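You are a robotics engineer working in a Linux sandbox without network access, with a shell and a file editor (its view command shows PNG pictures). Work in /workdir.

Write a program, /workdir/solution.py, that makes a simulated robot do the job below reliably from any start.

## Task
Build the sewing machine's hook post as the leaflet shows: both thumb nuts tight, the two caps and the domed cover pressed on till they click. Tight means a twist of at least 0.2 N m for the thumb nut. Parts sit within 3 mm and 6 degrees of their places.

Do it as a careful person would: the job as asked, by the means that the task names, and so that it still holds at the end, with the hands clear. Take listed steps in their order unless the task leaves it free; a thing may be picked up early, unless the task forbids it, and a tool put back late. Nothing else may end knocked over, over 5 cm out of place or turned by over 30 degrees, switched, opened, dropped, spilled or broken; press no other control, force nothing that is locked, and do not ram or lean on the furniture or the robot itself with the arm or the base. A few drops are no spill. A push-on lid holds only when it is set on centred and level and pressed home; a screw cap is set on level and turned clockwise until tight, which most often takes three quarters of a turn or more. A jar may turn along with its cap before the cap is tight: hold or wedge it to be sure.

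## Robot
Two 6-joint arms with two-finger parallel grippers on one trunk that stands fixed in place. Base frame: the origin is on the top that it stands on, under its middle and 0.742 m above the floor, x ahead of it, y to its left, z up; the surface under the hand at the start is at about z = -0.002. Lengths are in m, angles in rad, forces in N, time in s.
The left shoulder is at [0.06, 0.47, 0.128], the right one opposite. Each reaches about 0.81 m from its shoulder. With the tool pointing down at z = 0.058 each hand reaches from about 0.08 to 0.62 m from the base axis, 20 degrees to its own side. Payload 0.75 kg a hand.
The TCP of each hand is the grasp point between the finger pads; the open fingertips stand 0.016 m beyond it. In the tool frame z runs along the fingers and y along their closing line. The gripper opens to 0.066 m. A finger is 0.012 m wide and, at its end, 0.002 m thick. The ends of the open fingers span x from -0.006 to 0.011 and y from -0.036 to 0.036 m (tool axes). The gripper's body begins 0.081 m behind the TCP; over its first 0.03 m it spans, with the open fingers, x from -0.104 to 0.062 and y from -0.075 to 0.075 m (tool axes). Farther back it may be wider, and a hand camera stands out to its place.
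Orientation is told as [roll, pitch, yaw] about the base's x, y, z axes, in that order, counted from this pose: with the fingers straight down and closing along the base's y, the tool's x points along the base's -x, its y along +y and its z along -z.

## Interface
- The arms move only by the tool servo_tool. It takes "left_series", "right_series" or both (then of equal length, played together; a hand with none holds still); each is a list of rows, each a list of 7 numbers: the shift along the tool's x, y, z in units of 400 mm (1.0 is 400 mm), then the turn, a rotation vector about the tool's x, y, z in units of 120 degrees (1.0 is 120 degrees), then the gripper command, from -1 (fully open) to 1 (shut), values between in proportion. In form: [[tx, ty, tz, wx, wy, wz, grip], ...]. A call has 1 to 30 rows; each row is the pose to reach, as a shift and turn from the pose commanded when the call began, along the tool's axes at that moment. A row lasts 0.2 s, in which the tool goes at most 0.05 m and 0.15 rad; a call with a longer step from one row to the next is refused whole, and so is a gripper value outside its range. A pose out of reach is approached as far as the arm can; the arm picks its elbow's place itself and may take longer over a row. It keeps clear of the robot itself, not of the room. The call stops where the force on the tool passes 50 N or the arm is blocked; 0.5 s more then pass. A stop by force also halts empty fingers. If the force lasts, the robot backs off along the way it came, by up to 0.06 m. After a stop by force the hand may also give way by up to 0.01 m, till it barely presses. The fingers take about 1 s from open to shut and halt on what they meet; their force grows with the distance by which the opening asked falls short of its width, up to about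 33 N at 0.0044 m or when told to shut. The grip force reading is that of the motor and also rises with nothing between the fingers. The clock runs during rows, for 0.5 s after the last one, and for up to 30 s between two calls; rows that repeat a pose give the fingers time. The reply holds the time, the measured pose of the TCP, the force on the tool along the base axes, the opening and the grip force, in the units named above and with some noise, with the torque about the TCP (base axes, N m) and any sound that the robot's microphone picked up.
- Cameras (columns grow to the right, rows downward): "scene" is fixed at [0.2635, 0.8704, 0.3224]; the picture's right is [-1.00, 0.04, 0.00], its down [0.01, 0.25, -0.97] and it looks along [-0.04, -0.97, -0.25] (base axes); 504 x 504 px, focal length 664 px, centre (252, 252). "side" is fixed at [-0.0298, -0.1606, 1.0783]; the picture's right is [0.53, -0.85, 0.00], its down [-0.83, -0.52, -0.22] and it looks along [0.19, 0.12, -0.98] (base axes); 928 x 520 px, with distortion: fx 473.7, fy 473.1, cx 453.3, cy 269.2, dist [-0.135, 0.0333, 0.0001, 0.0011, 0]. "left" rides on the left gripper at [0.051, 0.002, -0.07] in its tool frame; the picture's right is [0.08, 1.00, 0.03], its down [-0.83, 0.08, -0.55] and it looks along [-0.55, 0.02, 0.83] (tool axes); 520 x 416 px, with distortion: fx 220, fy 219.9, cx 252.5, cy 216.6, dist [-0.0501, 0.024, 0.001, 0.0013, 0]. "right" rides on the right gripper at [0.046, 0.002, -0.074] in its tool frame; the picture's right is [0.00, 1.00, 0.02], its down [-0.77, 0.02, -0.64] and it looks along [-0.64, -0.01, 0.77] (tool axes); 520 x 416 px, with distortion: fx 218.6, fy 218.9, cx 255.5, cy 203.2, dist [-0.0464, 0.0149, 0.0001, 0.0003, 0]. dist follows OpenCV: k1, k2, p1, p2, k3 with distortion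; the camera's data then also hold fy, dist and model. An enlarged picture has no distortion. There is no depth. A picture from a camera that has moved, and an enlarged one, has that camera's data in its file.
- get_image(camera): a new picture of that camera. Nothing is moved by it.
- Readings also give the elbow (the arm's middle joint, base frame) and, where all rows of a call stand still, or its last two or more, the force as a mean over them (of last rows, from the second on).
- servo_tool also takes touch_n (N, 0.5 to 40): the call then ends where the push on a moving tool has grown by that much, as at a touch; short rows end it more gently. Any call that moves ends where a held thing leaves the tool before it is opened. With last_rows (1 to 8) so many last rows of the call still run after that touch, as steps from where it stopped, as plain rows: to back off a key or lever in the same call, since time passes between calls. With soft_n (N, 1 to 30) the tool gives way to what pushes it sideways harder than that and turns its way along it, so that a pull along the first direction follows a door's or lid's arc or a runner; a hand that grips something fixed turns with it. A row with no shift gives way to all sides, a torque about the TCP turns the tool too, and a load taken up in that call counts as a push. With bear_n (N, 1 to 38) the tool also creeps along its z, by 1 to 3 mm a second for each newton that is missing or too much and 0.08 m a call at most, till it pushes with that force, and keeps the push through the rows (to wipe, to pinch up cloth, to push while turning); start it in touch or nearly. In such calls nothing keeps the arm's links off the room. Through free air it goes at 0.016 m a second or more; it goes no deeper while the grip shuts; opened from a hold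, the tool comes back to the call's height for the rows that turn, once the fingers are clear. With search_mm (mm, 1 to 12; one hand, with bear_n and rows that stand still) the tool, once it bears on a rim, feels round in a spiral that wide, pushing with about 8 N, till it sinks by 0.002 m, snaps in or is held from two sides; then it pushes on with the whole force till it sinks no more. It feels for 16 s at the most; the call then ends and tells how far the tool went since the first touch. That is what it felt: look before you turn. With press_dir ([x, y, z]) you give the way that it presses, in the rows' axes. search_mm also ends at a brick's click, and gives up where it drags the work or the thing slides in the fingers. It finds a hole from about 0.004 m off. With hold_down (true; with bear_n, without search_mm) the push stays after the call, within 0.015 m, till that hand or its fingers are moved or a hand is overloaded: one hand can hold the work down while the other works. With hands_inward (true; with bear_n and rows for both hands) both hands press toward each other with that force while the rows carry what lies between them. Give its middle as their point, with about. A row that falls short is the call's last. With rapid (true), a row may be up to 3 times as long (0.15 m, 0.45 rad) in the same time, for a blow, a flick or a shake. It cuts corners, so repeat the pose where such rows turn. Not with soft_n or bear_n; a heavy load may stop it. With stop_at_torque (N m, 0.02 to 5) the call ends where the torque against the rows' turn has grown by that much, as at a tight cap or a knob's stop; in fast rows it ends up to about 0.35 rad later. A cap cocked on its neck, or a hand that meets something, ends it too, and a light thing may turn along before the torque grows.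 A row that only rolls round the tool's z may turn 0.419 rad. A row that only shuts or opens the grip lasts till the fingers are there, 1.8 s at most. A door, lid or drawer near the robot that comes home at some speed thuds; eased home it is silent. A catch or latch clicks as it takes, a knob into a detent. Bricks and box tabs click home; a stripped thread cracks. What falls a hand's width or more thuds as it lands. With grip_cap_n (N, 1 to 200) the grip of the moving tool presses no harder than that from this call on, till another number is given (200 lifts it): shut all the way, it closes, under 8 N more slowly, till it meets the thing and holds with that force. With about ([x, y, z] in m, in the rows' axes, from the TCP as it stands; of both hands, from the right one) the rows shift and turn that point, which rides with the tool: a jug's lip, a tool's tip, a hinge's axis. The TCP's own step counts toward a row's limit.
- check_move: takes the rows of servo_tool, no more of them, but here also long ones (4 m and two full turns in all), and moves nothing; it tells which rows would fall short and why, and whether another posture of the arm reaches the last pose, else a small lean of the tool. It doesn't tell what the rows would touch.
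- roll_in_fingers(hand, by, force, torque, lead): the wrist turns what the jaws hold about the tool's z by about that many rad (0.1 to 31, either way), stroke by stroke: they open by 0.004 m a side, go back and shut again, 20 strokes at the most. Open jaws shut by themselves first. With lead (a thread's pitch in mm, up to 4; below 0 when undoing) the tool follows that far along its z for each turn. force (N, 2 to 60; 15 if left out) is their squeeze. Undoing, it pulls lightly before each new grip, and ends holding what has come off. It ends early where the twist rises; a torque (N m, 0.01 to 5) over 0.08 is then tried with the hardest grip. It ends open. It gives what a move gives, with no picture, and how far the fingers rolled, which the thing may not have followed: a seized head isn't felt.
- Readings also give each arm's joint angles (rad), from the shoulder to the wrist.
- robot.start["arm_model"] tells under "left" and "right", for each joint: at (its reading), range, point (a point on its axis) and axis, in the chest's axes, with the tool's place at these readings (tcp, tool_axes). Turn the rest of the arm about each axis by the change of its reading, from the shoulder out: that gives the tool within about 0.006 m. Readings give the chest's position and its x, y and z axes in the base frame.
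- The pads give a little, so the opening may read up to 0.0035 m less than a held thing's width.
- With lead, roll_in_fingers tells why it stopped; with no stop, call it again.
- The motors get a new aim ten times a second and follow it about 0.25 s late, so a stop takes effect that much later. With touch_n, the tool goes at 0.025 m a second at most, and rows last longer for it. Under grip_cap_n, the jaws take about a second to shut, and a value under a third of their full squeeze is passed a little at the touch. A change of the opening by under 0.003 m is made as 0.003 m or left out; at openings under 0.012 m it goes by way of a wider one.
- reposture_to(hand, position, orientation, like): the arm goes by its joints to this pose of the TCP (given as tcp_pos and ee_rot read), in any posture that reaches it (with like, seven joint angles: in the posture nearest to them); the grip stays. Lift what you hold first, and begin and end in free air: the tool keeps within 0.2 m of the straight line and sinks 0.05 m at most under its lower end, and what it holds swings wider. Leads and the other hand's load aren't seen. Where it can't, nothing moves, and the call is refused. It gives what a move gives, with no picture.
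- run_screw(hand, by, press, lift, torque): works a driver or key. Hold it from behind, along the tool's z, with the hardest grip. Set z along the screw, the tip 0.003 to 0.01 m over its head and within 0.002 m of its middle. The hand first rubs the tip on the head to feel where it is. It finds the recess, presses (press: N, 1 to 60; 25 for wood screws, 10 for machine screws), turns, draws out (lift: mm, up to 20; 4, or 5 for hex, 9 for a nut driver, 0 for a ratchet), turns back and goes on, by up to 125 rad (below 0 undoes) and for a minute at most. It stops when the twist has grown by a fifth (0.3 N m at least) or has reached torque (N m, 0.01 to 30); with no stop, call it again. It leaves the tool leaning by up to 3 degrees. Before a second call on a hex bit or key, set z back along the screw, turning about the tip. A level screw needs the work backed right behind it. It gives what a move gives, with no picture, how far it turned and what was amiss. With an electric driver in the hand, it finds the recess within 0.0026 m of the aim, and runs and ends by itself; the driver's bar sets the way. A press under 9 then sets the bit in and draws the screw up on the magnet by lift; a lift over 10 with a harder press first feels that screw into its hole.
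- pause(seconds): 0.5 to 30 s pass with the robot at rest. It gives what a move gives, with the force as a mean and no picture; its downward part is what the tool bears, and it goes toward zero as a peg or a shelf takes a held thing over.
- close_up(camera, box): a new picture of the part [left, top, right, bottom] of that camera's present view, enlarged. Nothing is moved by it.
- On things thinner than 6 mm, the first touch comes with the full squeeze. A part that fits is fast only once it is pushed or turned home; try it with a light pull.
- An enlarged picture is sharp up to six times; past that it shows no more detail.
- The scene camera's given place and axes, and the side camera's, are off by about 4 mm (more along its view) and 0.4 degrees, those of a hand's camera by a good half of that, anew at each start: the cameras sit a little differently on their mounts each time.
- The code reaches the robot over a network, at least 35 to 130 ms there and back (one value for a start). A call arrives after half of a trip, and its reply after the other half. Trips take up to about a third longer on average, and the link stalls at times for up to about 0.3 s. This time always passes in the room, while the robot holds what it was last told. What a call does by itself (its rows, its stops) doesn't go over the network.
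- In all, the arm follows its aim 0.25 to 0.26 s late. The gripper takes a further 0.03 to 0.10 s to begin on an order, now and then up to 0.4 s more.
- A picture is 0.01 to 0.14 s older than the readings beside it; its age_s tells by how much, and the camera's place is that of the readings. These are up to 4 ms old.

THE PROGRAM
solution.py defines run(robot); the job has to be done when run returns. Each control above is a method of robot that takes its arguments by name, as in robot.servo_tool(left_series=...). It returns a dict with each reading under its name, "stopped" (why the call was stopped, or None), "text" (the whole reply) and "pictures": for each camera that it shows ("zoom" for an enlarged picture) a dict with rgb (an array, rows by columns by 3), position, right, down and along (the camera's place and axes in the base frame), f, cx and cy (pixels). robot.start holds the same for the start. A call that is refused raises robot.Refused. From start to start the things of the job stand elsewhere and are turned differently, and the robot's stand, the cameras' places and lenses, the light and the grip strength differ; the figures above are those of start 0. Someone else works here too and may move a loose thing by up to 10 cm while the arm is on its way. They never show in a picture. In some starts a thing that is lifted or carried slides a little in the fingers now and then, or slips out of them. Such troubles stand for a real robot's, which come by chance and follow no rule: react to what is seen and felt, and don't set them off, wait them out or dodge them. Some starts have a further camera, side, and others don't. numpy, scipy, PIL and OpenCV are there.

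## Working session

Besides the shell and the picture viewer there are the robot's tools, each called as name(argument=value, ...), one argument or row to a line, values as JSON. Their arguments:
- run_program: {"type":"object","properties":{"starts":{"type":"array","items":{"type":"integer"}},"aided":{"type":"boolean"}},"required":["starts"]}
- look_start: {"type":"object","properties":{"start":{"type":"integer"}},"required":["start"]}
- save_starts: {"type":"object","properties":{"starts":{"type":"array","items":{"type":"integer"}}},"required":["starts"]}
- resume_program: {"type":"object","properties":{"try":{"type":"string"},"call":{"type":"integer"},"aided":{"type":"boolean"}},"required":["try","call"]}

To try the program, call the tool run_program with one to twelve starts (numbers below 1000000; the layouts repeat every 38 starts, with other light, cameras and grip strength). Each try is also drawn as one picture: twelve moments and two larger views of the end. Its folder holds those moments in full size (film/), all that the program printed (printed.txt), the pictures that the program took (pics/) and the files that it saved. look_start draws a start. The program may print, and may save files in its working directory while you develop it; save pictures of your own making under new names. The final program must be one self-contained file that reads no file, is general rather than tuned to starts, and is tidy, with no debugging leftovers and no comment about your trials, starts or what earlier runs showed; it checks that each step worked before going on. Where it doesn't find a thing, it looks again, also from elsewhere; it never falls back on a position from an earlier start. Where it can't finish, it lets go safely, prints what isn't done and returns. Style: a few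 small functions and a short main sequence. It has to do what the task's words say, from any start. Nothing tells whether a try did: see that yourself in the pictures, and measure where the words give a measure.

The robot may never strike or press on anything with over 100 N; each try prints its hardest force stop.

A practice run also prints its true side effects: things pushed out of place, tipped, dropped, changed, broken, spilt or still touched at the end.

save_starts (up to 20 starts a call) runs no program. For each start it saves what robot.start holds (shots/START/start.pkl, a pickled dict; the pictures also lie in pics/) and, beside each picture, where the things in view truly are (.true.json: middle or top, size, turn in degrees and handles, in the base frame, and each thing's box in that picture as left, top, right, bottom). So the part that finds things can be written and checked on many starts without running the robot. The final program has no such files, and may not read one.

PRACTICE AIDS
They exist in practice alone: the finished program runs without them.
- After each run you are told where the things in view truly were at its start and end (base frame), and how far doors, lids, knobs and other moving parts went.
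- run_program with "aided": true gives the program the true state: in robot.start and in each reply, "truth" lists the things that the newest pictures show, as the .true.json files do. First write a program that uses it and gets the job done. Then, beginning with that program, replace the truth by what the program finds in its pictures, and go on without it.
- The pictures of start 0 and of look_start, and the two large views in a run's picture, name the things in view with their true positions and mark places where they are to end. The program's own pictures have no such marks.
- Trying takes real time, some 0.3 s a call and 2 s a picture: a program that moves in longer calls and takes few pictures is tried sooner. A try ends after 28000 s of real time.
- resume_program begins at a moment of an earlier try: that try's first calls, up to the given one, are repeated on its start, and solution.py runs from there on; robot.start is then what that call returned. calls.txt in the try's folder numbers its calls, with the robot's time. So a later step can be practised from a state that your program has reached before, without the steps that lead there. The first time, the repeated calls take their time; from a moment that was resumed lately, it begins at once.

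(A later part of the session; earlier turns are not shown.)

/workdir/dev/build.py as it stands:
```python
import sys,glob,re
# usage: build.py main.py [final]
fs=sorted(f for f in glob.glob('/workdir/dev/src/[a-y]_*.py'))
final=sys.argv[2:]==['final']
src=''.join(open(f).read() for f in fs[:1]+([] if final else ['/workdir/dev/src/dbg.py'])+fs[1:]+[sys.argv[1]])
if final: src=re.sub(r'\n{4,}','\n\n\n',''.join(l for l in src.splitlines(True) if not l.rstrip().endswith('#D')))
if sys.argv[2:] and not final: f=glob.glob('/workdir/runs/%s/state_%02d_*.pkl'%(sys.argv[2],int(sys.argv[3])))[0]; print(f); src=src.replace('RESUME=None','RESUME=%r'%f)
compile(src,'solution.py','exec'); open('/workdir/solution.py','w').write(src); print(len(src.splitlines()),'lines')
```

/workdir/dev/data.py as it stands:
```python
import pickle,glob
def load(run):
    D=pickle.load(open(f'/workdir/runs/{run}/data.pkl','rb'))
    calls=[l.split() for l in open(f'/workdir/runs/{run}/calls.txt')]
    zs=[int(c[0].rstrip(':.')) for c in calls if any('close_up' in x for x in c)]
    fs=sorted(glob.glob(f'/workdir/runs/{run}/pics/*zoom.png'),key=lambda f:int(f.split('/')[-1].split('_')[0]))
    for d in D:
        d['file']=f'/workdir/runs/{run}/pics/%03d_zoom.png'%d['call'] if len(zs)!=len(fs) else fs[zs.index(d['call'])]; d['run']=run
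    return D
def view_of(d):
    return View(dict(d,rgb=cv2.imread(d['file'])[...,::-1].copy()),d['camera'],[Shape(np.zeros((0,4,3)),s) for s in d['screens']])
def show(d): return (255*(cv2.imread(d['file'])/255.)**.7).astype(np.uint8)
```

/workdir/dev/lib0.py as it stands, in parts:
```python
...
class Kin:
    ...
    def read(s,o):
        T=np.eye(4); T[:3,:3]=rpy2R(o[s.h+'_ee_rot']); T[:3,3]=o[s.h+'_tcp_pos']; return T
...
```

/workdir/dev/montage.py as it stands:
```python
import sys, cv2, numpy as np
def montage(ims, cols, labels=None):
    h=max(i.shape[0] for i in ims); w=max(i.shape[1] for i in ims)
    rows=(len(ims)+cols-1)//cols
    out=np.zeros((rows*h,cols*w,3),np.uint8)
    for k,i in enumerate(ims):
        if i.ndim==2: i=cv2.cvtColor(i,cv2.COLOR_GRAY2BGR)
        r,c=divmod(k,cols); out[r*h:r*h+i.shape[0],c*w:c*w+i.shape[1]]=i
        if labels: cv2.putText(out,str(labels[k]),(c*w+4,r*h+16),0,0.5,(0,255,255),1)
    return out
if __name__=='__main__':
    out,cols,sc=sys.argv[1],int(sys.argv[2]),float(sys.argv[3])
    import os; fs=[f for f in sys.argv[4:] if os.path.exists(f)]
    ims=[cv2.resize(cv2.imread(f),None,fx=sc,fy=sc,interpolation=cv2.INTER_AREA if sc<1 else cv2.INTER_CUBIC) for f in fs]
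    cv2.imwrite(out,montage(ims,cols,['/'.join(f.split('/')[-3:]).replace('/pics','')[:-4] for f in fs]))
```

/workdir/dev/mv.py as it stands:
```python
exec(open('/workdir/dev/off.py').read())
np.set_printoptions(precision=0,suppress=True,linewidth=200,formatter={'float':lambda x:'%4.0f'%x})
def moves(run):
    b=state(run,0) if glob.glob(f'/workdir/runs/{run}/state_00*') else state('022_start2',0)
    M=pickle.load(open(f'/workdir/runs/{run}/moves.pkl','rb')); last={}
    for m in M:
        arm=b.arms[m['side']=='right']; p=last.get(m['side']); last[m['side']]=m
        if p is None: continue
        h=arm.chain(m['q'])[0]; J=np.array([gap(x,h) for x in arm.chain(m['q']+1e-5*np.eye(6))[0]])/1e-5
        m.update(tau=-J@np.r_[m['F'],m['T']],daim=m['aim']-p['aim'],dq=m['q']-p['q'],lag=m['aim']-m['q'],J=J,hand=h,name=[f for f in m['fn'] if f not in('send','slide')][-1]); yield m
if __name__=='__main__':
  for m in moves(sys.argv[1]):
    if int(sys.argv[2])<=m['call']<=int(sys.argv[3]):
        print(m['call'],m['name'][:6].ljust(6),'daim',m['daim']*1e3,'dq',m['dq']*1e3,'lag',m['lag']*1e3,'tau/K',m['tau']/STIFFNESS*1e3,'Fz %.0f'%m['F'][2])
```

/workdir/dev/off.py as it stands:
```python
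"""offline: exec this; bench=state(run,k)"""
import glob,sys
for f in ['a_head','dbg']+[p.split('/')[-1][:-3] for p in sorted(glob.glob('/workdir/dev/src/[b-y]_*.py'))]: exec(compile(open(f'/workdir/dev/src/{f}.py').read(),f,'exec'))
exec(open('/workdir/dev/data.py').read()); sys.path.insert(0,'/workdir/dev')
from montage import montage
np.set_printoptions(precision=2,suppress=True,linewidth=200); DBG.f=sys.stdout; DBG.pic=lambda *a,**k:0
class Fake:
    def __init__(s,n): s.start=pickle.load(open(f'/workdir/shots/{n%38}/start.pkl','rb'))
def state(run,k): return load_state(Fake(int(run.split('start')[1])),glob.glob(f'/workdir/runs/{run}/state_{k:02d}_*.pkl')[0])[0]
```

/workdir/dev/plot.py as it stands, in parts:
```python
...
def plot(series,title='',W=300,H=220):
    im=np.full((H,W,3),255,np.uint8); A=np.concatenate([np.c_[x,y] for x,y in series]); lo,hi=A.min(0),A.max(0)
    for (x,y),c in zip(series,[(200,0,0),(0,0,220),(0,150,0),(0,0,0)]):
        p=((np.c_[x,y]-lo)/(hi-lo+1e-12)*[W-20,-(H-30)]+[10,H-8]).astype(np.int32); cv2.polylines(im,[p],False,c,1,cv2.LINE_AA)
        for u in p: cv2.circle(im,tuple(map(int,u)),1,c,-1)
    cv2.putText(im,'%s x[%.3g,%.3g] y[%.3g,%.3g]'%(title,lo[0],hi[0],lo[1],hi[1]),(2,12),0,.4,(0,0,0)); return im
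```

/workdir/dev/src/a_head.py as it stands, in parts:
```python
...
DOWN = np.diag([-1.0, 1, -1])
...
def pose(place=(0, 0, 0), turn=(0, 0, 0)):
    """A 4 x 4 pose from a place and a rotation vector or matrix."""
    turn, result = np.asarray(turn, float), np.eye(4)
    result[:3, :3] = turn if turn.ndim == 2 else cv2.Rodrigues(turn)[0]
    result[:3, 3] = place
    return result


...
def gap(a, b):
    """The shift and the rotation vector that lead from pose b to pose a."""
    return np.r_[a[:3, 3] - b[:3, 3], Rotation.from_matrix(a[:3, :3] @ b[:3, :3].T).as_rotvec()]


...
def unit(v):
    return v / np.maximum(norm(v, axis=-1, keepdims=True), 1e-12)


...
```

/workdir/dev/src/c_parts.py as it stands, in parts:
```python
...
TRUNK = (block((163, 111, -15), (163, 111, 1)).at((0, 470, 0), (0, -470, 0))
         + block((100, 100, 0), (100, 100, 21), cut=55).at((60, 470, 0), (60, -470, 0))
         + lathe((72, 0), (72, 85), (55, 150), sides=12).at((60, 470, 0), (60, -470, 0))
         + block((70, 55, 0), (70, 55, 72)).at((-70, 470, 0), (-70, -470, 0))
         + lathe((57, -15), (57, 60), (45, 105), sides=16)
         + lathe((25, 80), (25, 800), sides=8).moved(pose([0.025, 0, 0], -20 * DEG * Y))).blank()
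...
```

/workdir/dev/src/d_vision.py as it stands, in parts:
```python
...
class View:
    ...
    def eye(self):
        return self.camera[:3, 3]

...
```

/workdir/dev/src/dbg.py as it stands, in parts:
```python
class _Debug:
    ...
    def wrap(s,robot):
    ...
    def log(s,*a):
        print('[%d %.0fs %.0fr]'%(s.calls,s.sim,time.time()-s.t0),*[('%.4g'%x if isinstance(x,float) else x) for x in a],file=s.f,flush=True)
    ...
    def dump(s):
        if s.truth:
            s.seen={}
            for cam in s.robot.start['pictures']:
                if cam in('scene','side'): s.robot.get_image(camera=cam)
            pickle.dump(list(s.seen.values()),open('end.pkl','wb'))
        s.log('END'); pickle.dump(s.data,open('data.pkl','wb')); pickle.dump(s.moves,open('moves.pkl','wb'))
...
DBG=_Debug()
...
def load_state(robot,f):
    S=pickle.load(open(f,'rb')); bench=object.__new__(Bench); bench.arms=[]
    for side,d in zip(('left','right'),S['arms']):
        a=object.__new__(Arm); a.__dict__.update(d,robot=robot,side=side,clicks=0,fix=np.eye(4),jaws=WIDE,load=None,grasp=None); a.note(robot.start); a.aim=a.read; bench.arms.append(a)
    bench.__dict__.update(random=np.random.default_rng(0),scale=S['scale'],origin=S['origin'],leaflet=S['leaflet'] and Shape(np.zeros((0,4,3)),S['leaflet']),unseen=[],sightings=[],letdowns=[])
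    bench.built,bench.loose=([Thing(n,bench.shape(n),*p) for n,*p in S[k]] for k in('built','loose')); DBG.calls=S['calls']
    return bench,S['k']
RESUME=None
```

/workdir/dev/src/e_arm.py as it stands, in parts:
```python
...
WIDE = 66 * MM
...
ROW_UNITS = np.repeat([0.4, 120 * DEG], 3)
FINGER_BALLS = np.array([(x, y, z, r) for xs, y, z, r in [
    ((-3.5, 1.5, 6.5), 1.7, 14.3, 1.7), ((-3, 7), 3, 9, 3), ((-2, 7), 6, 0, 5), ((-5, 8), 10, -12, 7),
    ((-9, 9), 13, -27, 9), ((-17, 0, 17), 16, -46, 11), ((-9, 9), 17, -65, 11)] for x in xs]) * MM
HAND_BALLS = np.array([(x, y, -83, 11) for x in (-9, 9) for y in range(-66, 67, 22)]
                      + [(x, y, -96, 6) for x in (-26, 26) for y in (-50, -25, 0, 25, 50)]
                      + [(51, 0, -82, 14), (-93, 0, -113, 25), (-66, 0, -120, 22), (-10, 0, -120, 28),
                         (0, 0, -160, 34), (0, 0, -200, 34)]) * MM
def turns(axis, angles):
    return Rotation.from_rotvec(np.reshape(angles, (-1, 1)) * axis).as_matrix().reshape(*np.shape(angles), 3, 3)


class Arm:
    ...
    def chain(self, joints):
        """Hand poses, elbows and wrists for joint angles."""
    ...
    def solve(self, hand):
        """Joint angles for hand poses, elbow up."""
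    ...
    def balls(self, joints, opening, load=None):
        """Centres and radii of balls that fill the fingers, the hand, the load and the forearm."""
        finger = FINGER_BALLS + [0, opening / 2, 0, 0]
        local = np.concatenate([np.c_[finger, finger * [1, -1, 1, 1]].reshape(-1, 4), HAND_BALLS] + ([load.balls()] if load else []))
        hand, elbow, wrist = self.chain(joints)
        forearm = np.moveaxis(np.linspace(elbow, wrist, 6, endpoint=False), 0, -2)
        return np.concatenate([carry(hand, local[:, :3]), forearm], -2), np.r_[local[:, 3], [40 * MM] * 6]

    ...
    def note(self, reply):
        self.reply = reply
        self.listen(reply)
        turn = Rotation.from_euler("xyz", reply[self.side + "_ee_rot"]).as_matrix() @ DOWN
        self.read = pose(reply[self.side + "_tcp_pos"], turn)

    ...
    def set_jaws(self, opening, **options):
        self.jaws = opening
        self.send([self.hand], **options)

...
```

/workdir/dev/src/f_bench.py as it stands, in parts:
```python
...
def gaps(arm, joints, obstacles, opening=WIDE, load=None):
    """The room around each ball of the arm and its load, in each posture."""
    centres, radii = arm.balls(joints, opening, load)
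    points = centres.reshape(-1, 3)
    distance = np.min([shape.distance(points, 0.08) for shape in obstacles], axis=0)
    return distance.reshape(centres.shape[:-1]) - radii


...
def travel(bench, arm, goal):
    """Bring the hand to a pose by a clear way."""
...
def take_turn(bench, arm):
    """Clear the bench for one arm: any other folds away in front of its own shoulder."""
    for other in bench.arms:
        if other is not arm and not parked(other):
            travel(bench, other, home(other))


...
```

```bash
cd /workdir; ls runs/022_start18 | grep -v '^v0[0-7]' | head -40; ls runs/022_start18/film; python3 - <<'E'
import pickle,numpy as np
np.set_printoptions(precision=3,suppress=True,linewidth=200)
for n in (0,18,32,4):
    s=pickle.load(open(f'/workdir/shots/{n}/start.pkl','rb')); m=s['arm_model']['left']; print(n,s['chest position'],np.array(m['point'][1]), np.array(m['range']).T if n==0 else '')
E
W=300 dev/lg 022_start18 799 805
```

```text
calls.txt
data.pkl
end.pkl
film
film.png
log.txt
moves.pkl
pano1.png
pano10.png
pano11.png
pano12.png
pano13.png
pano14.png
pano15.png
pano16.png
pano17.png
pano18.png
pano19.png
pano2.png
pano20.png
pano21.png
pano3.png
pano4.png
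pano5.png
pano6.png
pano7.png
pano8.png
pano9.png
pics
printed.txt
solution.py
state_00_155.pkl
state_01_284.pkl
state_02_392.pkl
state_03_431.pkl
state_04_478.pkl
state_05_526.pkl
state_06_799.pkl
v0807_trouble_scene.jpg
v0808_trouble_side.jpg
00_0s.png
01_42s.png
02_69s.png
03_153s.png
04_205s.png
05_306s.png
06_382s.png
07_525s.png
08_649s.png
09_890s.png
10_1039s.png
11_1126s.png
0 [-0.0, -0.0001, 0.128] [0.06 0.47 0.  ] [[-3.054 -1.815  0.     0.035 -3.054 -1.833 -3.054]
 [ 3.054  1.222  0.     3.107  3.054  2.199  3.054]]
18 [0.0, -0.0001, 0.128] [0.06 0.47 0.  ] 
32 [0.0, 0.0001, 0.1281] [0.06 0.47 0.  ] 
4 [0.0, -0.0001, 0.1279] [0.06 0.47 0.  ] 
799 align 0.7277 [0.6 0.4 0.3 -0.0 -0.0 -3.3]
799 CHECK nut 0.5758 [-0.3 0.1 1.2] [0.7 0.3 -0. ]
799 STEP 6
799 plan nut 1.309 via 0 left 0 lean -15
804 l 3 [25.1 330.1 73. ] F [3. -8.6 6.1] T [0.36, -0.02, -0.1] w 65.7 0.8 left hand out of reach, approached as far as the arm can: row 1 (row 1: the arm would meet the robot's body; short by 0.005 m and 0.052 rad)
805 l 3 [25. 330.2 73. ] F [2.1 -8.3 5.3] T [0.39, -0.02, -0.2] w 65.7 0.2 left hand out of reach, approached as far as the arm can: row 1 (row 1: the arm would meet the robot's body; short by 0.012 m and 0.052 rad)
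```

View /workdir/runs/022_start18/film/11_1126s.png

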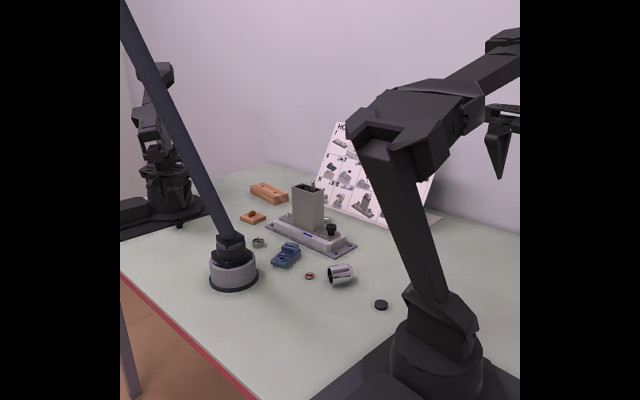

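```bash
cd /workdir; ls runs/022_start18/pics | tail -6
```

```text
870_zoom.json
870_zoom.png
871_scene.json
871_scene.png
872_side.json
872_side.png
```

```bash
cd /workdir; cat > dev/m_x.py <<'E'
def run(robot):
    robot=DBG.wrap(robot)
    try:
        bench,first=load_state(robot,RESUME); arm=bench.arms[0]; take_turn(bench,arm); rng=np.random.default_rng(1); out=[]
        for phi in (-1.45,-0.5):
          u=np.array([np.cos(phi),np.sin(phi),0])
          travel(bench,arm,pose(arm.shoulder*[1,1,0]+.26*u+.26*Z,turns(Z,phi)@DOWN))
          for i in range(450):
            if i==300: arm.set_jaws(.03)
            R=turns(Z,phi)@Rotation.from_rotvec(rng.normal(size=3)*[.35,.35,0]).as_matrix()@turns(Z,rng.uniform(-2.8,2.8))@DOWN
            z=rng.uniform(0.01,.12) if i%3 else rng.uniform(.1,.3)
            P=[pose(arm.shoulder*[1,1,0]+r*u+z*Z,R) for r in np.arange(.26,.05,-.008)]
            rows=[[*map(float,gap(inv(arm.aim)@p,np.eye(4))/ROW_UNITS),float(1-2*arm.jaws/WIDE)] for p in P]
            try: t=robot.check_move(left_series=rows)['text']
            except robot.Refused as e: t='REF '+str(e)
            out.append((P,t,arm.opening))
            if i<3: DBG.log(t[:700])
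          arm.set_jaws(WIDE)
        pickle.dump(out,open('cm.pkl','wb'))
    except Exception: DBG.log(traceback.format_exc())
    DBG.dump()
E
python3 dev/build.py dev/m_x.py 022_start11 0
```

```text
/workdir/runs/022_start11/state_00_113.pkl
1494 lines
```

resume_program(
  try="022_start11",
  call=113,
  aided=true,
)

```text
start 11: the program ran to its end; ended at 242 s after 907 calls; force stops 0; side effects: none; picture: runs/024_start11/film.png
truly, at the start (base frame, m): flanged bush middle [0.085, 0.33, 0.012], turned 135.0 degrees; short feed shaft middle [0.344, -0.154, 0.072], turned -123.0 degrees; flanged bush middle [0.06, 0.134, 0.012], turned 178.0 degrees; long hook shaft middle [0.346, -0.233, 0.081], turned 150.0 degrees; post column middle [0.282, 0.281, 0.056], turned 110.0 degrees; head plate middle [0.198, 0.171, 0.014], turned 109.0 degrees; ball bearing middle [0.165, -0.323, 0.002], turned -147.0 degrees; rotary hook middle [0.027, 0.183, 0.012], turned -156.0 degrees; green bobbin middle [0.184, -0.238, 0.004], turned -180.0 degrees; feed wheel middle [0.313, 0.022, 0.017], turned 87.0 degrees; thumb nut middle [0.126, -0.058, 0.011], turned -28.0 degrees; thumb nut middle [0.045, 0.258, 0.011], turned -146.0 degrees; bobbin cap middle [0.202, -0.362, 0.003], turned 54.0 degrees; needle plate cap middle [0.314, 0.117, 0.006], turned 97.0 degrees; domed cover middle [0.108, -0.146, 0.019], turned -153.0 degrees; slotted block middle [0.315, 0.022, 0.006], turned -94.0 degrees
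truly, at the end (base frame, m): flanged bush middle [0.085, 0.33, 0.012], turned 135.0 degrees; short feed shaft middle [0.344, -0.154, 0.072], turned -123.0 degrees; flanged bush middle [0.06, 0.134, 0.012], turned 178.0 degrees; long hook shaft middle [0.346, -0.233, 0.081], turned 150.0 degrees; post column middle [0.282, 0.281, 0.056], turned 110.0 degrees; head plate middle [0.198, 0.171, 0.014], turned 109.0 degrees; ball bearing middle [0.165, -0.323, 0.002], turned -147.0 degrees; rotary hook middle [0.027, 0.183, 0.012], turned -156.0 degrees; green bobbin middle [0.184, -0.238, 0.004], turned -180.0 degrees; feed wheel middle [0.313, 0.022, 0.017], turned 87.0 degrees; thumb nut middle [0.126, -0.058, 0.011], turned -28.0 degrees; thumb nut middle [0.045, 0.258, 0.011], turned -146.0 degrees; bobbin cap middle [0.202, -0.362, 0.003], turned 54.0 degrees; needle plate cap middle [0.314, 0.117, 0.006], turned 97.0 degrees; domed cover middle [0.108, -0.146, 0.019], turned -153.0 degrees; shaft block middle [0.345, -0.194, 0.014], turned 91.0 degrees
```

```bash
cd /workdir; cut -c1-600 runs/024_start11/log.txt | head; python3 - <<'E'
import pickle,re,collections
o=pickle.load(open('runs/024_start11/cm.pkl','rb'))
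print(collections.Counter(re.sub(r'[-\d.]+','#',m) for _,t,_ in o for m in re.findall(r'\(row \d+: ([^;)]*)',t)).most_common(8))
E
```

```text
[116 170s 72r] every row is in reach
[117 170s 72r] left hand would fall short: row 12, 13, 14, 15, 16, 17, 18, 19, 20, 21, 22, 23, 24, 25, 26, 27 (row 12: the arm would meet the robot's body; short by 0.011 m and 0.0 rad; no clear posture reaches the last pose from here)
[118 170s 73r] left hand would fall short: row 15, 16, 17, 18, 19, 20, 21, 22, 23, 24, 25, 26, 27 (row 15: the arm would meet the robot's body; short by 0.008 m and 0.0 rad; no clear posture reaches the last pose from here)
[569 208s 140r] left hand would fall short: row 22, 23, 24, 25, 26, 27 (row 22: the arm would meet the robot's body; short by 0.006 m and 0.0 rad; no clear posture reaches the last pose from here)
[570 208s 140r] left hand would fall short: row 23, 24, 25, 26, 27 (row 23: the arm would meet the robot's body; short by 0.008 m and 0.0 rad; no clear posture reaches the last pose from here)
[571 208s 140r] left hand would fall short: row 15, 16, 17, 18, 19, 20, 21, 22, 23, 24, 25, 26, 27 (row 15: the arm would meet the robot's body; short by 0.008 m and 0.0 rad; no clear posture reaches the last pose from here)
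[1020 242s 207r] END
[("the arm would meet the robot's body", 675), ('joint # at its end (# is at the shoulder', 89), ("the arm can't take that pose from this posture", 10), ('joint #, # at its end (# is at the shoulder', 1)]
```

```bash
cd /workdir; cat > dev/t_cm.py <<'E'
exec(open('/workdir/dev/off.py').read())
import re
b=state('022_start11',0); arm=b.arms[0]
o=pickle.load(open('runs/024_start11/cm.pkl','rb'))
B=[];free=[]
for P,t,w in o:
    m=re.search(r'\(row (\d+): ([^;)]*)',t); k=int(m[1])-1 if m else len(P)
    free+=[(p,w) for p in P[:k]]
    if m and 'body' in m[2] and k>0: B.append((P[k],w))
def cyl(L):
    out=[]
    for p,w in L:
        q=arm.solve(p); c,r=arm.balls(q,w); c=(c-arm.shoulder*[1,1,0])@turns(Z,q[0]); out.append((c[:-6],r[:-6],q))
    return out
CB,CF=cyl(B),cyl(free)
if __name__=='__main__':
  g=np.array([gaps(arm,arm.solve(p),[TRUNK],w)[:-6] for p,w in B])
  print(np.percentile(g.min(1),[0,5,25,50,75,95,100])*1e3)
  import collections
  nf=2*len(FINGER_BALLS)
  for k,n in sorted(collections.Counter(g.argmin(1)).items()):
    s=g.argmin(1)==k; print(k,(FINGER_BALLS[k//2] if k<nf else HAND_BALLS[k-nf])*1e3,n,np.percentile(g.min(1)[s],[0,50,100])*1e3)
  # free-space profile
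  C=np.array([c for c,r,q in CF]); r=CF[0][1]; rad=np.hypot(C[...,0],C[...,1])-r
  for z in np.arange(0,.26,.02):
    s=abs(C[...,2]-z-.01)<.01; print('%.2f'%z,[round(float(np.where(s,rad,9)[:,a:b].min()*1e3)) for a,b in((0,14),(14,nf),(nf,nf+14),(nf+24,nf+25),(nf+25,nf+27))])
E
python3 dev/t_cm.py
```

```text
[-27.06 -16.49  -3.84   9.27  19.85  29.49  41.81]
0 [-3.5  1.7 14.3  1.7] 47 [-25.74  12.56  37.38]
1 [-3.5  1.7 14.3  1.7] 50 [-17.56  12.81  41.81]
2 [ 1.5  1.7 14.3  1.7] 3 [-11.22   6.03  11.15]
3 [ 1.5  1.7 14.3  1.7] 7 [-2.35 19.75 27.02]
4 [ 6.5  1.7 14.3  1.7] 41 [-23.62   8.01  31.38]
5 [ 6.5  1.7 14.3  1.7] 54 [-27.06   5.78  35.38]
6 [-3.  3.  9.  3.] 5 [16.22 19.71 36.57]
7 [-3.  3.  9.  3.] 3 [-20.22  -7.63  15.7 ]
8 [7. 3. 9. 3.] 9 [-20.61  11.63  30.47]
9 [7. 3. 9. 3.] 15 [-5.44 15.93 30.95]
10 [-2.  6.  0.  5.] 12 [-17.85  10.35  22.47]
11 [-2.  6.  0.  5.] 9 [-10.61   6.22  19.91]
12 [7. 6. 0. 5.] 6 [ 2.94 14.58 34.55]
13 [7. 6. 0. 5.] 17 [-13.6   11.75  38.83]
14 [ -5.  10. -12.   7.] 8 [-16.67  -6.75  36.77]
15 [ -5.  10. -12.   7.] 12 [-15.22  10.49  23.48]
16 [  8.  10. -12.   7.] 21 [-17.22  -8.96  25.04]
17 [  8.  10. -12.   7.] 11 [-16.99  20.46  26.82]
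18 [ -9.  13. -27.   9.] 18 [-23.85 -11.81  29.42]
19 [ -9.  13. -27.   9.] 14 [-18.86   6.28  26.79]
20 [  9.  13. -27.   9.] 19 [-17.82  -3.27  31.82]
21 [  9.  13. -27.   9.] 9 [-20.01  -5.56  28.81]
22 [-17.  16. -46.  11.] 13 [-15.22  23.12  27.98]
23 [-17.  16. -46.  11.] 9 [ 0.41 15.25 24.  ]
24 [  0.  16. -46.  11.] 1 [-14.19 -14.19 -14.19]
25 [  0.  16. -46.  11.] 1 [-11.47 -11.47 -11.47]
26 [ 17.  16. -46.  11.] 28 [-12.93   6.67  26.81]
27 [ 17.  16. -46.  11.] 11 [-15.15  18.24  29.49]
31 [  9.  17. -65.  11.] 1 [-3.07 -3.07 -3.07]
32 [ -9. -66. -83.  11.] 27 [-5.37 12.84 38.32]
37 [ -9.  44. -83.  11.] 1 [11.24 11.24 11.24]
38 [ -9.  66. -83.  11.] 21 [-17.26  11.49  31.41]
39 [  9. -66. -83.  11.] 29 [-17.32  11.06  34.38]
45 [  9.  66. -83.  11.] 27 [-10.95   9.39  29.97]
46 [-26. -50. -96.   6.] 3 [-1.14  8.62  8.7 ]
50 [-26.  50. -96.   6.] 1 [0.82 0.82 0.82]
51 [ 26. -50. -96.   6.] 5 [-0.15 10.12 28.76]
55 [ 26.  50. -96.   6.] 4 [-3.43  6.59 16.09]
56 [ 51.   0. -82.  14.] 58 [-23.8    5.92  31.03]
57 [ -93.    0. -113.   25.] 41 [-24.16   6.41  34.3 ]
60 [   0.    0. -160.   34.] 2 [6.34 7.64 8.94]
61 [   0.    0. -200.   34.] 2 [ 4.    9.56 15.13]
0.00 [102, 118, 142, 9000, 227]
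0.02 [97, 105, 126, 9000, 120]
0.04 [102, 100, 106, 111, 135]
0.06 [103, 100, 109, 101, 117]
0.08 [60, 91, 79, 68, 97]
0.10 [50, 52, 66, 57, 65]
0.12 [29, 40, 46, 41, 57]
0.14 [13, 28, 43, 24, 36]
0.16 [8, 5, 5, -11, 22]
0.18 [12, -1, 5, -9, 19]
0.20 [8, -8, 3, 3, 14]
0.22 [11, -5, -7, -5, 6]
0.24 [10, -9, -9, 2, 22]
```

```bash
cd /workdir; cat > /tmp/a.py <<'E'
__name__='x'; exec(open('/workdir/dev/t_cm.py').read())
def pts(L):
    return np.array([arm.balls(arm.solve(p),w)[0][:-6]-arm.shoulder*[1,1,0] for p,w in L])
F,Bd=pts(free),pts(B); r=CF[0][1]
im=np.full((800,1600,3),255,np.uint8)
for j,(lo,hi) in enumerate([(-.02,.065),(.095,.13)]):
  for C,col in ((Bd,(0,0,255)),(F,(0,160,0))):
    s=(C[...,2]>lo)&(C[...,2]<hi)
    for p,rr in zip(C[s],np.broadcast_to(r,s.shape)[s]): cv2.circle(im[:,800*j:800*j+800],(int(300+p[0]*2500),int(300-p[1]*2500)),int(rr*2500),col,-1)
  for k in range(-100,200,50):
    cv2.line(im,(800*j+int(300+k*2.5),0),(800*j+int(300+k*2.5),800),(0,0,0) if k else (255,0,0)); cv2.line(im,(0,int(300+k*2.5)),(1600,int(300+k*2.5)),(0,0,0) if k else (255,0,0))
cv2.imwrite('/tmp/a.png',cv2.resize(im,None,fx=.6,fy=.6,interpolation=cv2.INTER_AREA))
E
python3 /tmp/a.py
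```

```text
(no output)
```

View /tmp/a.png

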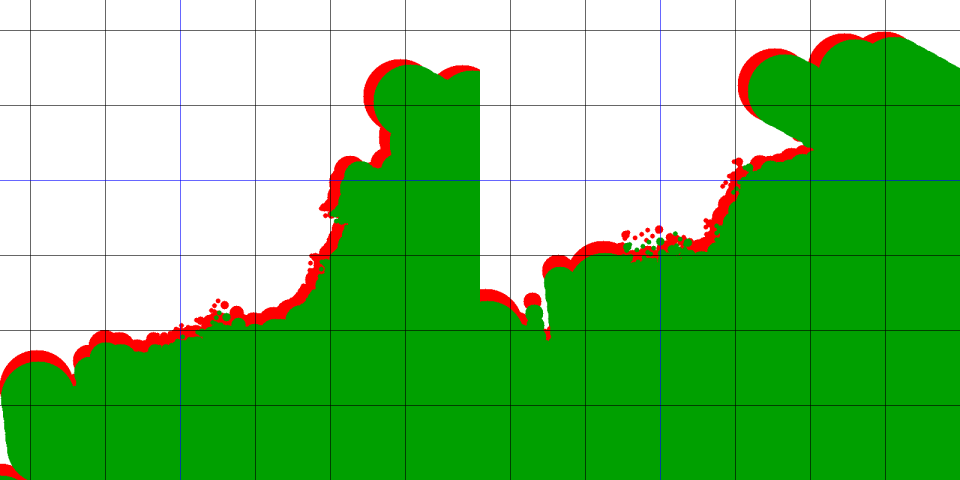

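```bash
cd /workdir; cat > /tmp/a.py <<'E'
__name__='x'; exec(open('/workdir/dev/t_cm.py').read())
def pts(L):
    return np.array([arm.balls(arm.solve(p),w)[0][:-6]-arm.shoulder*[1,1,0] for p,w in L])
Bd=pts(B); r=CF[0][1]; Q=np.array([q for _,_,q in CB])
def model(R,H,R2,ru):
    rad=np.hypot(Bd[...,0],Bd[...,1]); z=Bd[...,2]
    d1=np.hypot(np.maximum(rad-R,0),np.maximum(z-H,0))+np.minimum(np.maximum(rad-R,z-H),0)
    d2=np.hypot(np.maximum(rad-R2,0),np.maximum(z-.15,0))+np.minimum(np.maximum(rad-R2,z-.15),0)
    el=arm.chain(Q)[1]-arm.shoulder*[1,1,0]; s=np.array([0,0,.128]); u=unit(el-s)[:,None]
    t=np.clip(((Bd-s)*u).sum(-1),0,.3); d3=norm(Bd-s-t[...,None]*u,axis=-1)-ru
    return np.stack([d1,d2,d3])-r
best=min(((np.percentile(abs(model(R,H,R2,ru).min((0,2))+.004),90),R,H,R2,ru) for R in np.arange(.1,.13,.005) for H in np.arange(.07,.1,.005) for R2 in (.04,.05,.06,.07) for ru in (.02,.03,.04,.05)))
print(best); d=model(*best[1:]); m=d.min((0,2)); print(np.percentile(m,[0,2,10,50,90,98,100])*1e3, np.bincount(d.min(2).argmin(0)))
for i in np.argsort(-m)[:10]: j=d[:,i].min(0).argmin(); print(round(m[i]*1e3),d[:,i].min(1)*1e3,j,Bd[i,j]*1e3,Q[i])
E
python3 /tmp/a.py; python3 dev/mv.py 022_start18 800 806; python3 - <<'E'
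import pickle,glob,numpy as np
np.set_printoptions(precision=3,suppress=True,linewidth=200)
for m in pickle.load(open('/workdir/runs/022_start18/moves.pkl','rb')):
    if 799<=m['call']<=805 or 860<m['call']<864: print(m['call'],m['side'],m['q'],m['F'],m['T'])
E
```

```text
(np.float64(0.009702582906265514), np.float64(0.11000000000000001), np.float64(0.09000000000000002), 0.05, 0.04)
[-39.93 -16.74 -12.29  -5.32   1.26   8.49  21.9 ] [497 143  35]
22 [35.94 22.09 21.9 ] 26 [ 37.57 -38.67 203.59] [-2.59 -2.45  2.4   0.36  1.78 -1.17]
20 [25.82 20.47 27.33] 55 [ 68.88 -21.94 164.29] [-1.96 -2.26  2.76  1.11  1.61 -2.  ]
14 [58.34 14.33 14.86] 1 [ 65.66  -6.98 150.04] [ 0.3  -2.27  2.27 -0.2   1.91 -1.95]
11 [79.66 19.66 11.44] 4 [ 36.21 -18.43 172.63] [ 0.9  -2.28  2.27 -0.29  2.06  0.74]
11 [41.93 23.32 11.26] 39 [-26.21 -36.06 229.42] [ 0.16 -2.4   2.49 -0.55  1.89  1.73]
11 [32.07 10.88 18.83] 51 [  6.48 -54.62 166.12] [-0.23 -2.28  2.65 -0.83  1.46  1.9 ]
11 [79.74 22.39 10.57] 6 [ 27.69 -34.33 189.13] [ 0.87 -2.24  2.28 -0.29  2.06 -1.28]
10 [86.15 26.15 10.17] 0 [ 15.91 -40.3  177.85] [ 0.82 -2.62  2.25 -0.27  1.94 -1.32]
10 [81.1  21.1  10.15] 13 [ 36.56  -1.53 187.67] [-1.91 -2.53  2.27  0.37  1.96  0.5 ]
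10 [10.06 11.69 15.71] 1 [  44.67 -107.48   99.87] [-2.49 -2.07  2.54  0.61  1.46  1.27]
800 travel daim [-786 -604  169 -124  571  505] dq [-804 -611  153 -112  572  489] lag [  18   -3    1  -16    8   22] tau/K [  -0    0    9   -1   40    4] Fz 2
801 travel daim [-295 -227   64  -46  213  190] dq [-298 -236   68  -42  220  189] lag [  21    7   -3  -20    1   23] tau/K [  -1   -0    7   -1   32    1] Fz 2
802 travel daim [-809   47  350  -64 -274 1230] dq [-824   43  343  -46 -258 1211] lag [   6   15    4   -8   -8   10] tau/K [  -2    2    3   -1   -8    2] Fz 4
803 travel daim [-831   48  361  -66 -282 1261] dq [-819   60  358  -51 -288 1268] lag [  -6    2    6  -23   -2    3] tau/K [  -8    2   13   -4   21   -3] Fz 4
804 travel daim [ -51    3   22   -4  -17   77] dq [ -26    3    8    1  -11   53] lag [ -31    3   20  -29   -8   28] tau/K [ -12    4   17   -9   28  -15] Fz 6
805 travel daim [   9  -11    3  -10   -8    8] dq [  -1   -0    0    0    0    0] lag [ -21   -8   23  -39  -17   36] tau/K [  -7    3   16   -7   27  -18] Fz 5
806 travel daim [   0    0    0    0    0    0] dq [  -0   -0    0   -0   -0   -0] lag [ -21   -8   23  -39  -16   36] tau/K [ -12    3   14  -10   23  -18] Fz 5
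800 right [ 0.269 -1.642  1.563  0.038  1.594 -0.238] [6.  1.7 2.2] [0.14, -0.19, 0.04]
801 right [-0.03  -1.878  1.632 -0.004  1.813 -0.049] [4.69 0.02 2.48] [0.06, -0.25, 0.01]
802 left [-0.838 -1.867  2.005 -0.008  1.481  1.162] [0.1 0.5 3.6] [0.14, 0.16, 0.02]
803 left [-1.657 -1.806  2.363 -0.058  1.193  2.43 ] [ 1.5 -7.   4.4] [0.4, -0.02, -0.05]
804 left [-1.683 -1.804  2.371 -0.057  1.182  2.483] [ 3.  -8.6  6.1] [0.36, -0.02, -0.17]
805 left [-1.684 -1.804  2.371 -0.057  1.182  2.483] [ 2.1 -8.3  5.3] [0.39, -0.02, -0.21]
```

```bash
cd /workdir; W=170 dev/lg 022_start2 1472 1520 'settle|sink|left|load|relax' | head -60
```

```text
1472 settle [0.1 0.3 0.8 3.7 -1.1 2.2] [-3.9 -3. 1.3] [-2.3 -0.4 -4.0 -9.3 7.1 1.5]
1475 load 0.896 [-0.0 0.0 0.2 -0.9 0.3 0.4]
1477 load 0.7391 [-0.1 0.0 0.2 0.4 -3.9 -0.2]
1481 load 0.8086 [0.1 -0.0 -0.2 -1.2 4.2 0.7]
1481 settle [1.5 -0.2 -3.3 2.5 -5.2 -4.0] [2.1 4.5 2.8] [-3.6 -3.3 -3.0 -0.0 8.7 -6.1]
1482 settle [1.3 0.5 1.3 6.2 -6.0 -5.4] [0.4 1.4 1.3] [-3.5 -6.1 -1.9 -5.5 1.3 0.1]
1483 settle [0.3 0.0 3.2 2.7 -1.7 1.7] [3.6 5.8 2.6] [-3.9 -9.0 -2.1 -4.6 1.2 -2.2]
1484 settle [0.1 1.5 3.5 9.2 -3.9 1.1] [-4.7 -6.5 -4.2] [-3.1 -11.5 -5.9 -3.8 -2.9 -2.3]
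1485 settle [-0.9 -0.5 2.0 -2.3 1.7 -0.4] [2. 2.4 -0.9] [-2.3 -13.4 -10.8 -3.8 7.9 -1.3]
1486 settle [-0.9 -0.5 2.0 -2.3 1.7 -0.4] [4. 7.2 1.6] [-1.4 -14.5 -10.0 -4. 11.0 -0.0]
1487 settle [0.0 1.2 2.5 7.4 -2.7 1.0] [-3.9 -5.9 -5.2] [-1.2 -16.0 -6.6 -2.6 0.9 -0.5 ]
1488 settle [-1.3 -0.7 0.1 -3.4 2.3 -0.1] [6.8 12.1 2.7] [-0.0 -20.3 -0.6 -2.8 2.5 0.8]
1489 settle [-0.7 0.2 2.8 1.1 -0.3 -0.3] [6.7 13.1 2.3] [1.1 -18.0 -14.1 -3.4 14.9 2.2]
1490 settle [0.1 1.4 4.2 8.4 -3.3 1.8] [1.5 1.3 -2.7] [1.2 -20.4 -20.8 -1.4 13.7 0.2]
1491 settle [-0.2 1.1 -4.0 5.4 -3.4 3.1 ] [1.8 3.6 -2.1] [2.0 -24.4 1.4 -1.2 -10.4 -1.1]
1492 settle [0.1 -2.2 -1.0 -5.5 5.9 -2.3] [4.8 8.9 1.6] [-1.1 -27.6 5.0 2.0 -3.7 -2.2]
1493 sink [0.4 -2.1 -17.8 2.3 0.6 -2.4 ] [6.6 11.2 2.5] [0.0, -0.02, 0.0] [-3.4 -28.2 5.8 3.5 1.9 -2.0]
1494 sink [1.7 -0.1 -12.7 6.9 -3.4 -3.5] [7.1 13.6 2.5] [-0.19, 0.02, 0.0] [-4.8 -23.3 -8.6 2.4 9.3 -0.8]
1495 sink [1.1 -0.2 -12.3 4.9 -4.3 0.3] [7. 12.9 2.7] [-0.1, 0.06, 0.0] [-5.5 -24.9 2.9 2.0 -2.1 -3.1]
1496 sink [1.1 -0.2 -12.3 1.5 -2.0 1.9] [6.3 9.6 2. ] [-0.16, 0.11, 0.0] [-7.0 -22.0 7.2 3.2 -6.9 -6.5]
1497 sink [0.3 -0.4 -12.2 -7.1 2.7 0.6] [1.1 3.4 1.5] [0.11, -0.14, -0.0] [-7.0 -15.3 2.3 2.8 1.5 -6.7 ]
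1498 sink [0.3 -0.5 -12.1 -10.1 1.6 -0.9] [3. 6.9 5.1] [0.04, -0.02, 0.0] [-6.2 -10.1 3.0 -0.9 7.9 -4.7]
1499 sink [0.5 0.9 -12.0 -7.4 2. -2.0] [1.4 3.7 5.3] [0.07, 0.02, 0.0] [-5.5 -0.6 0.9 -2.5 12.2 -2.1]
1500 sink [0.6 1.2 -12.1 -4.2 5.0 -1.5] [3.9 8.8 9.9] [-0.2, -0.06, 0.0] [-6.4 6.5 7.8 0.9 10.5 -2.2]
1501 relaxed [0.6 1.2 -12.0 -5.5 0.8 -5.8] [5.4 13.3 1.8]
1502 load 0.8838 [0.1 0. -0.2 -1. -5.9 0.5]
1502 left 12.23
1507 load 0.8136 [-0.1 -0. 0.1 0.0 -7.6 -0.0]
1507 settle [1.1 2.3 -7.1 -3.1 0.8 3.1] [-2.7 -3.2 -2.4] [-4.3 -12.2 -9.3 -0.1 -4.2 -4.2]
1508 settle [-0.8 -0.7 -12.5 -20.4 10. 1.7] [-1.4 -3.5 0.3] [-3.6 1.7 -4.1 -0.1 -0.5 -5.7 ]
1509 settle [-0.7 0.3 -0.1 0.6 1.4 3.8] [-5.9 -11.8 -3.2] [-3.5 1.4 -9.6 3.4 3.7 -9.9]
1510 settle [-0.0 0.1 0.9 2.1 0.3 -5.0] [-3.1 -4.2 -0.5] [-3.2 -1.8 -5.9 1.9 -0.7 -3.9]
1510 sink [-0.0 0.1 -16.1 5.6 -1.4 -4.8] [-3.1 -4.2 -0.5] [-0.04, -0.06, -0.0] [-3.2 -1.8 -5.9 1.9 -0.7 -3.9]
1511 sink [-0.9 -0.6 -12.8 6.5 -1.9 -6.1 ] [-7. -11.8 -4.1] [0.05, -0.07, 0.0] [-1.6 -8.7 5.6 -0.5 -7.2 2.8]
1512 sink [-1.4 -1.3 -12.2 2.9 -3.0 2.2] [3.6 5.8 6.6] [-0.22, 0.13, -0.0] [-1.0 -12.7 19.4 -0.4 -13.1 -1.3]
1513 sink [-1.0 -1.3 -11.2 -7.0 1.5 0.0] [0.7 1.3 4.4] [0.06, -0.1, -0.0] [-0.2 -2.7 3.6 -2.3 7.9 -0.1]
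1514 sink [-0.9 -1.3 -11.1 -7.1 1.6 2.0] [1.8 1.2 6. ] [0.19, -0.09, 0.0] [-0.0 -1.8 10.2 -2.5 8.3 -2.1 ]
1515 sink [-0.5 -0.3 -11.3 -5.7 3.8 2.3] [4.7 9.2 10.1] [0.19, -0.02, 0.0] [-0.3 5.6 8.4 0.0 16.4 -4.3]
1516 sink [0.1 0.4 -11.1 -0.5 2.5 0.5] [-2. -4.3 6.7] [0.19, -0.21, 0.0] [-0.9 10.7 15.4 1.8 14.7 -4.2]
1517 sink [0.8 1.2 -9.4 2.9 0.2 -2.5] [2.3 3.2 10.3] [0.24, -0.18, -0.0] [-1.1 18.4 15.7 1.4 18.0 -1.2]
1518 sink [1.1 1.5 -7.2 4.9 -5.4 2.6] [-1.5 -1.2 12.8] [0.17, -0.2, -0.0] [-1.0 21.8 24.2 0.2 12.4 -4.9]
1519 relaxed [0.9 1.2 -7.0 4.2 -6.1 6.1] [0.7 0.6 0.4]
1520 load 0.8126 [-2.3 -0.0 -1.9 -1.3 124.9 0.9]
1520 left 10.02
```

```bash
cd /workdir; cat dev/mv.py; cat dev/plot.py | head -20; cat > dev/m_x.py <<'E'
def run(robot):
    robot=DBG.wrap(robot)
    try:
        bench,first=load_state(robot,RESUME); arm=bench.arms[0]; take_turn(bench,arm); rng=np.random.default_rng(1); out=[]
        phi=-1.0; u=np.array([np.cos(phi),np.sin(phi),0])
        travel(bench,arm,pose(arm.shoulder*[1,1,0]+.5*u+.24*Z,turns(Z,phi)@turns(Y,-.5)@DOWN))
        def raw(tag,rows,**k):
            o=robot.servo_tool(left_series=[[*map(float,np.array(r)/ROW_UNITS),-1.] for r in rows],**k); arm.note(o); arm.aim=arm.aim@pose(rows[-1][:3],rows[-1][3:])
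            out.append((tag,arm.aim,arm.read,arm.solve(arm.aim),arm.solve(arm.read),arm.force,arm.torque))
        E=np.eye(6)
        for tag,e in (('rz',E[5]*1e-3),('ry',E[4]*1e-3),('rx',E[3]*1e-3),('tx',E[0]*2e-4),('ty',E[1]*2e-4)):
            for i in range(60): raw(tag,[e*(1 if i<35 else -1)]*2)
        for tag,prof,size in (('one2',[1],2),('one8',[1],8),('sin2',np.sin(np.linspace(0,np.pi/2,5)[1:])**2,2),('sin8',np.sin(np.linspace(0,np.pi/2,5)[1:])**2,8),('hold2',[1,1,1,1],2)):
            last=np.zeros(6)
            for i in range(30):
                new=rng.normal(size=6)*size*1e-3*[1,1,1,2,2,2]*.5; raw(tag,[(new-last)*s for s in prof]); last=new
        pickle.dump(out,open('cm.pkl','wb'))
    except Exception: DBG.log(traceback.format_exc())
    DBG.dump()
E
python3 dev/build.py dev/m_x.py 022_start11 0
```

```text
exec(open('/workdir/dev/off.py').read())
np.set_printoptions(precision=0,suppress=True,linewidth=200,formatter={'float':lambda x:'%4.0f'%x})
def moves(run):
    b=state(run,0) if glob.glob(f'/workdir/runs/{run}/state_00*') else state('022_start2',0)
    M=pickle.load(open(f'/workdir/runs/{run}/moves.pkl','rb')); last={}
    for m in M:
        arm=b.arms[m['side']=='right']; p=last.get(m['side']); last[m['side']]=m
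        if p is None: continue
        h=arm.chain(m['q'])[0]; J=np.array([gap(x,h) for x in arm.chain(m['q']+1e-5*np.eye(6))[0]])/1e-5
        m.update(tau=-J@np.r_[m['F'],m['T']],daim=m['aim']-p['aim'],dq=m['q']-p['q'],lag=m['aim']-m['q'],J=J,hand=h,name=[f for f in m['fn'] if f not in('send','slide')][-1]); yield m
if __name__=='__main__':
  for m in moves(sys.argv[1]):
    if int(sys.argv[2])<=m['call']<=int(sys.argv[3]):
        print(m['call'],m['name'][:6].ljust(6),'daim',m['daim']*1e3,'dq',m['dq']*1e3,'lag',m['lag']*1e3,'tau/K',m['tau']/STIFFNESS*1e3,'Fz %.0f'%m['F'][2])
import cv2,numpy as np
def plot(series,title='',W=300,H=220):
    im=np.full((H,W,3),255,np.uint8); A=np.concatenate([np.c_[x,y] for x,y in series]); lo,hi=A.min(0),A.max(0)
    for (x,y),c in zip(series,[(200,0,0),(0,0,220),(0,150,0),(0,0,0)]):
        p=((np.c_[x,y]-lo)/(hi-lo+1e-12)*[W-20,-(H-30)]+[10,H-8]).astype(np.int32); cv2.polylines(im,[p],False,c,1,cv2.LINE_AA)
        for u in p: cv2.circle(im,tuple(map(int,u)),1,c,-1)
    cv2.putText(im,'%s x[%.3g,%.3g] y[%.3g,%.3g]'%(title,lo[0],hi[0],lo[1],hi[1]),(2,12),0,.4,(0,0,0)); return im
/workdir/runs/022_start11/state_00_113.pkl
1492 lines
```

resume_program(
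  try="022_start11",
  call=113,
)

```text
start 11: the program ran to its end; ended at 633 s after 453 calls; force stops 0; side effects: none; picture: runs/025_start11/film.png
truly, at the start (base frame, m): flanged bush middle [0.085, 0.33, 0.012], turned 135.0 degrees; short feed shaft middle [0.344, -0.154, 0.072], turned -123.0 degrees; flanged bush middle [0.06, 0.134, 0.012], turned 178.0 degrees; long hook shaft middle [0.346, -0.233, 0.081], turned 150.0 degrees; post column middle [0.282, 0.281, 0.056], turned 110.0 degrees; head plate middle [0.198, 0.171, 0.014], turned 109.0 degrees; ball bearing middle [0.165, -0.323, 0.002], turned -147.0 degrees; rotary hook middle [0.027, 0.183, 0.012], turned -156.0 degrees; green bobbin middle [0.184, -0.238, 0.004], turned -180.0 degrees; feed wheel middle [0.313, 0.022, 0.017], turned 87.0 degrees; thumb nut middle [0.126, -0.058, 0.011], turned -28.0 degrees; thumb nut middle [0.045, 0.258, 0.011], turned -146.0 degrees; bobbin cap middle [0.202, -0.362, 0.003], turned 54.0 degrees; needle plate cap middle [0.314, 0.117, 0.006], turned 97.0 degrees; domed cover middle [0.108, -0.146, 0.019], turned -153.0 degrees; slotted block middle [0.315, 0.022, 0.006], turned -94.0 degrees
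truly, at the end (base frame, m): flanged bush middle [0.085, 0.33, 0.012], turned 135.0 degrees; short feed shaft middle [0.344, -0.154, 0.072], turned -123.0 degrees; flanged bush middle [0.06, 0.134, 0.012], turned 178.0 degrees; long hook shaft middle [0.346, -0.233, 0.081], turned 150.0 degrees; post column middle [0.282, 0.281, 0.056], turned 110.0 degrees; head plate middle [0.198, 0.171, 0.014], turned 109.0 degrees; ball bearing middle [0.165, -0.323, 0.002], turned -147.0 degrees; rotary hook middle [0.027, 0.183, 0.012], turned -156.0 degrees; green bobbin middle [0.184, -0.238, 0.004], turned -180.0 degrees; feed wheel middle [0.313, 0.022, 0.017], turned 87.0 degrees; thumb nut middle [0.126, -0.058, 0.011], turned -28.0 degrees; thumb nut middle [0.045, 0.258, 0.011], turned -146.0 degrees; bobbin cap middle [0.202, -0.362, 0.003], turned 54.0 degrees; needle plate cap middle [0.314, 0.117, 0.006], turned 97.0 degrees; domed cover middle [0.108, -0.146, 0.019], turned -153.0 degrees; leaflet middle [0.487, 0.03, 0.135], turned -84.0 degrees
```

```bash
cd /workdir; cat > /tmp/a.py <<'E'
exec(open('/workdir/dev/off.py').read())
from plot import plot
o=pickle.load(open('runs/025_start11/cm.pkl','rb')); rows=[]
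for tag in ('rz','ry','rx','tx','ty'):
    L=[x for x in o if x[0]==tag]; A=np.array([x[3] for x in L]); Q=np.array([x[4] for x in L]); t=np.arange(len(L))
    rows.append(np.hstack([plot([(t,(A[:,j]-A[0,j])*1e3),(t,(Q[:,j]-A[0,j])*1e3)],f'{tag}{j}',250,150) for j in range(6)]))
cv2.imwrite('/tmp/a.png',np.vstack(rows))
for tag in ('one2','one8','sin2','sin8','hold2'):
    L=[x for x in o if x[0]==tag]; A=np.array([x[3] for x in L]); Q=np.array([x[4] for x in L]); print(tag,(A-Q).std(0)*1e3,(A-Q).mean(0)*1e3)
E
python3 /tmp/a.py
```

```text
one2 [1.56 3.4  4.68 3.58 4.35 4.56] [  2.37 -13.29  -2.77 -11.74  -5.6    3.79]
one8 [3.02 9.19 8.91 5.15 4.93 5.14] [  3.67 -13.1   -2.07 -13.23  -6.68   5.33]
sin2 [1.82 4.01 6.24 2.53 4.09 3.69] [  1.37 -17.77  -1.6  -12.29  -7.89   3.83]
sin8 [2.73 9.86 6.89 3.39 4.12 4.26] [  1.87 -15.61  -0.98 -12.67  -6.87   4.42]
hold2 [2.79 3.81 5.33 3.8  3.74 4.59] [  1.54 -20.42  -0.87 -12.67  -5.77   5.06]
```

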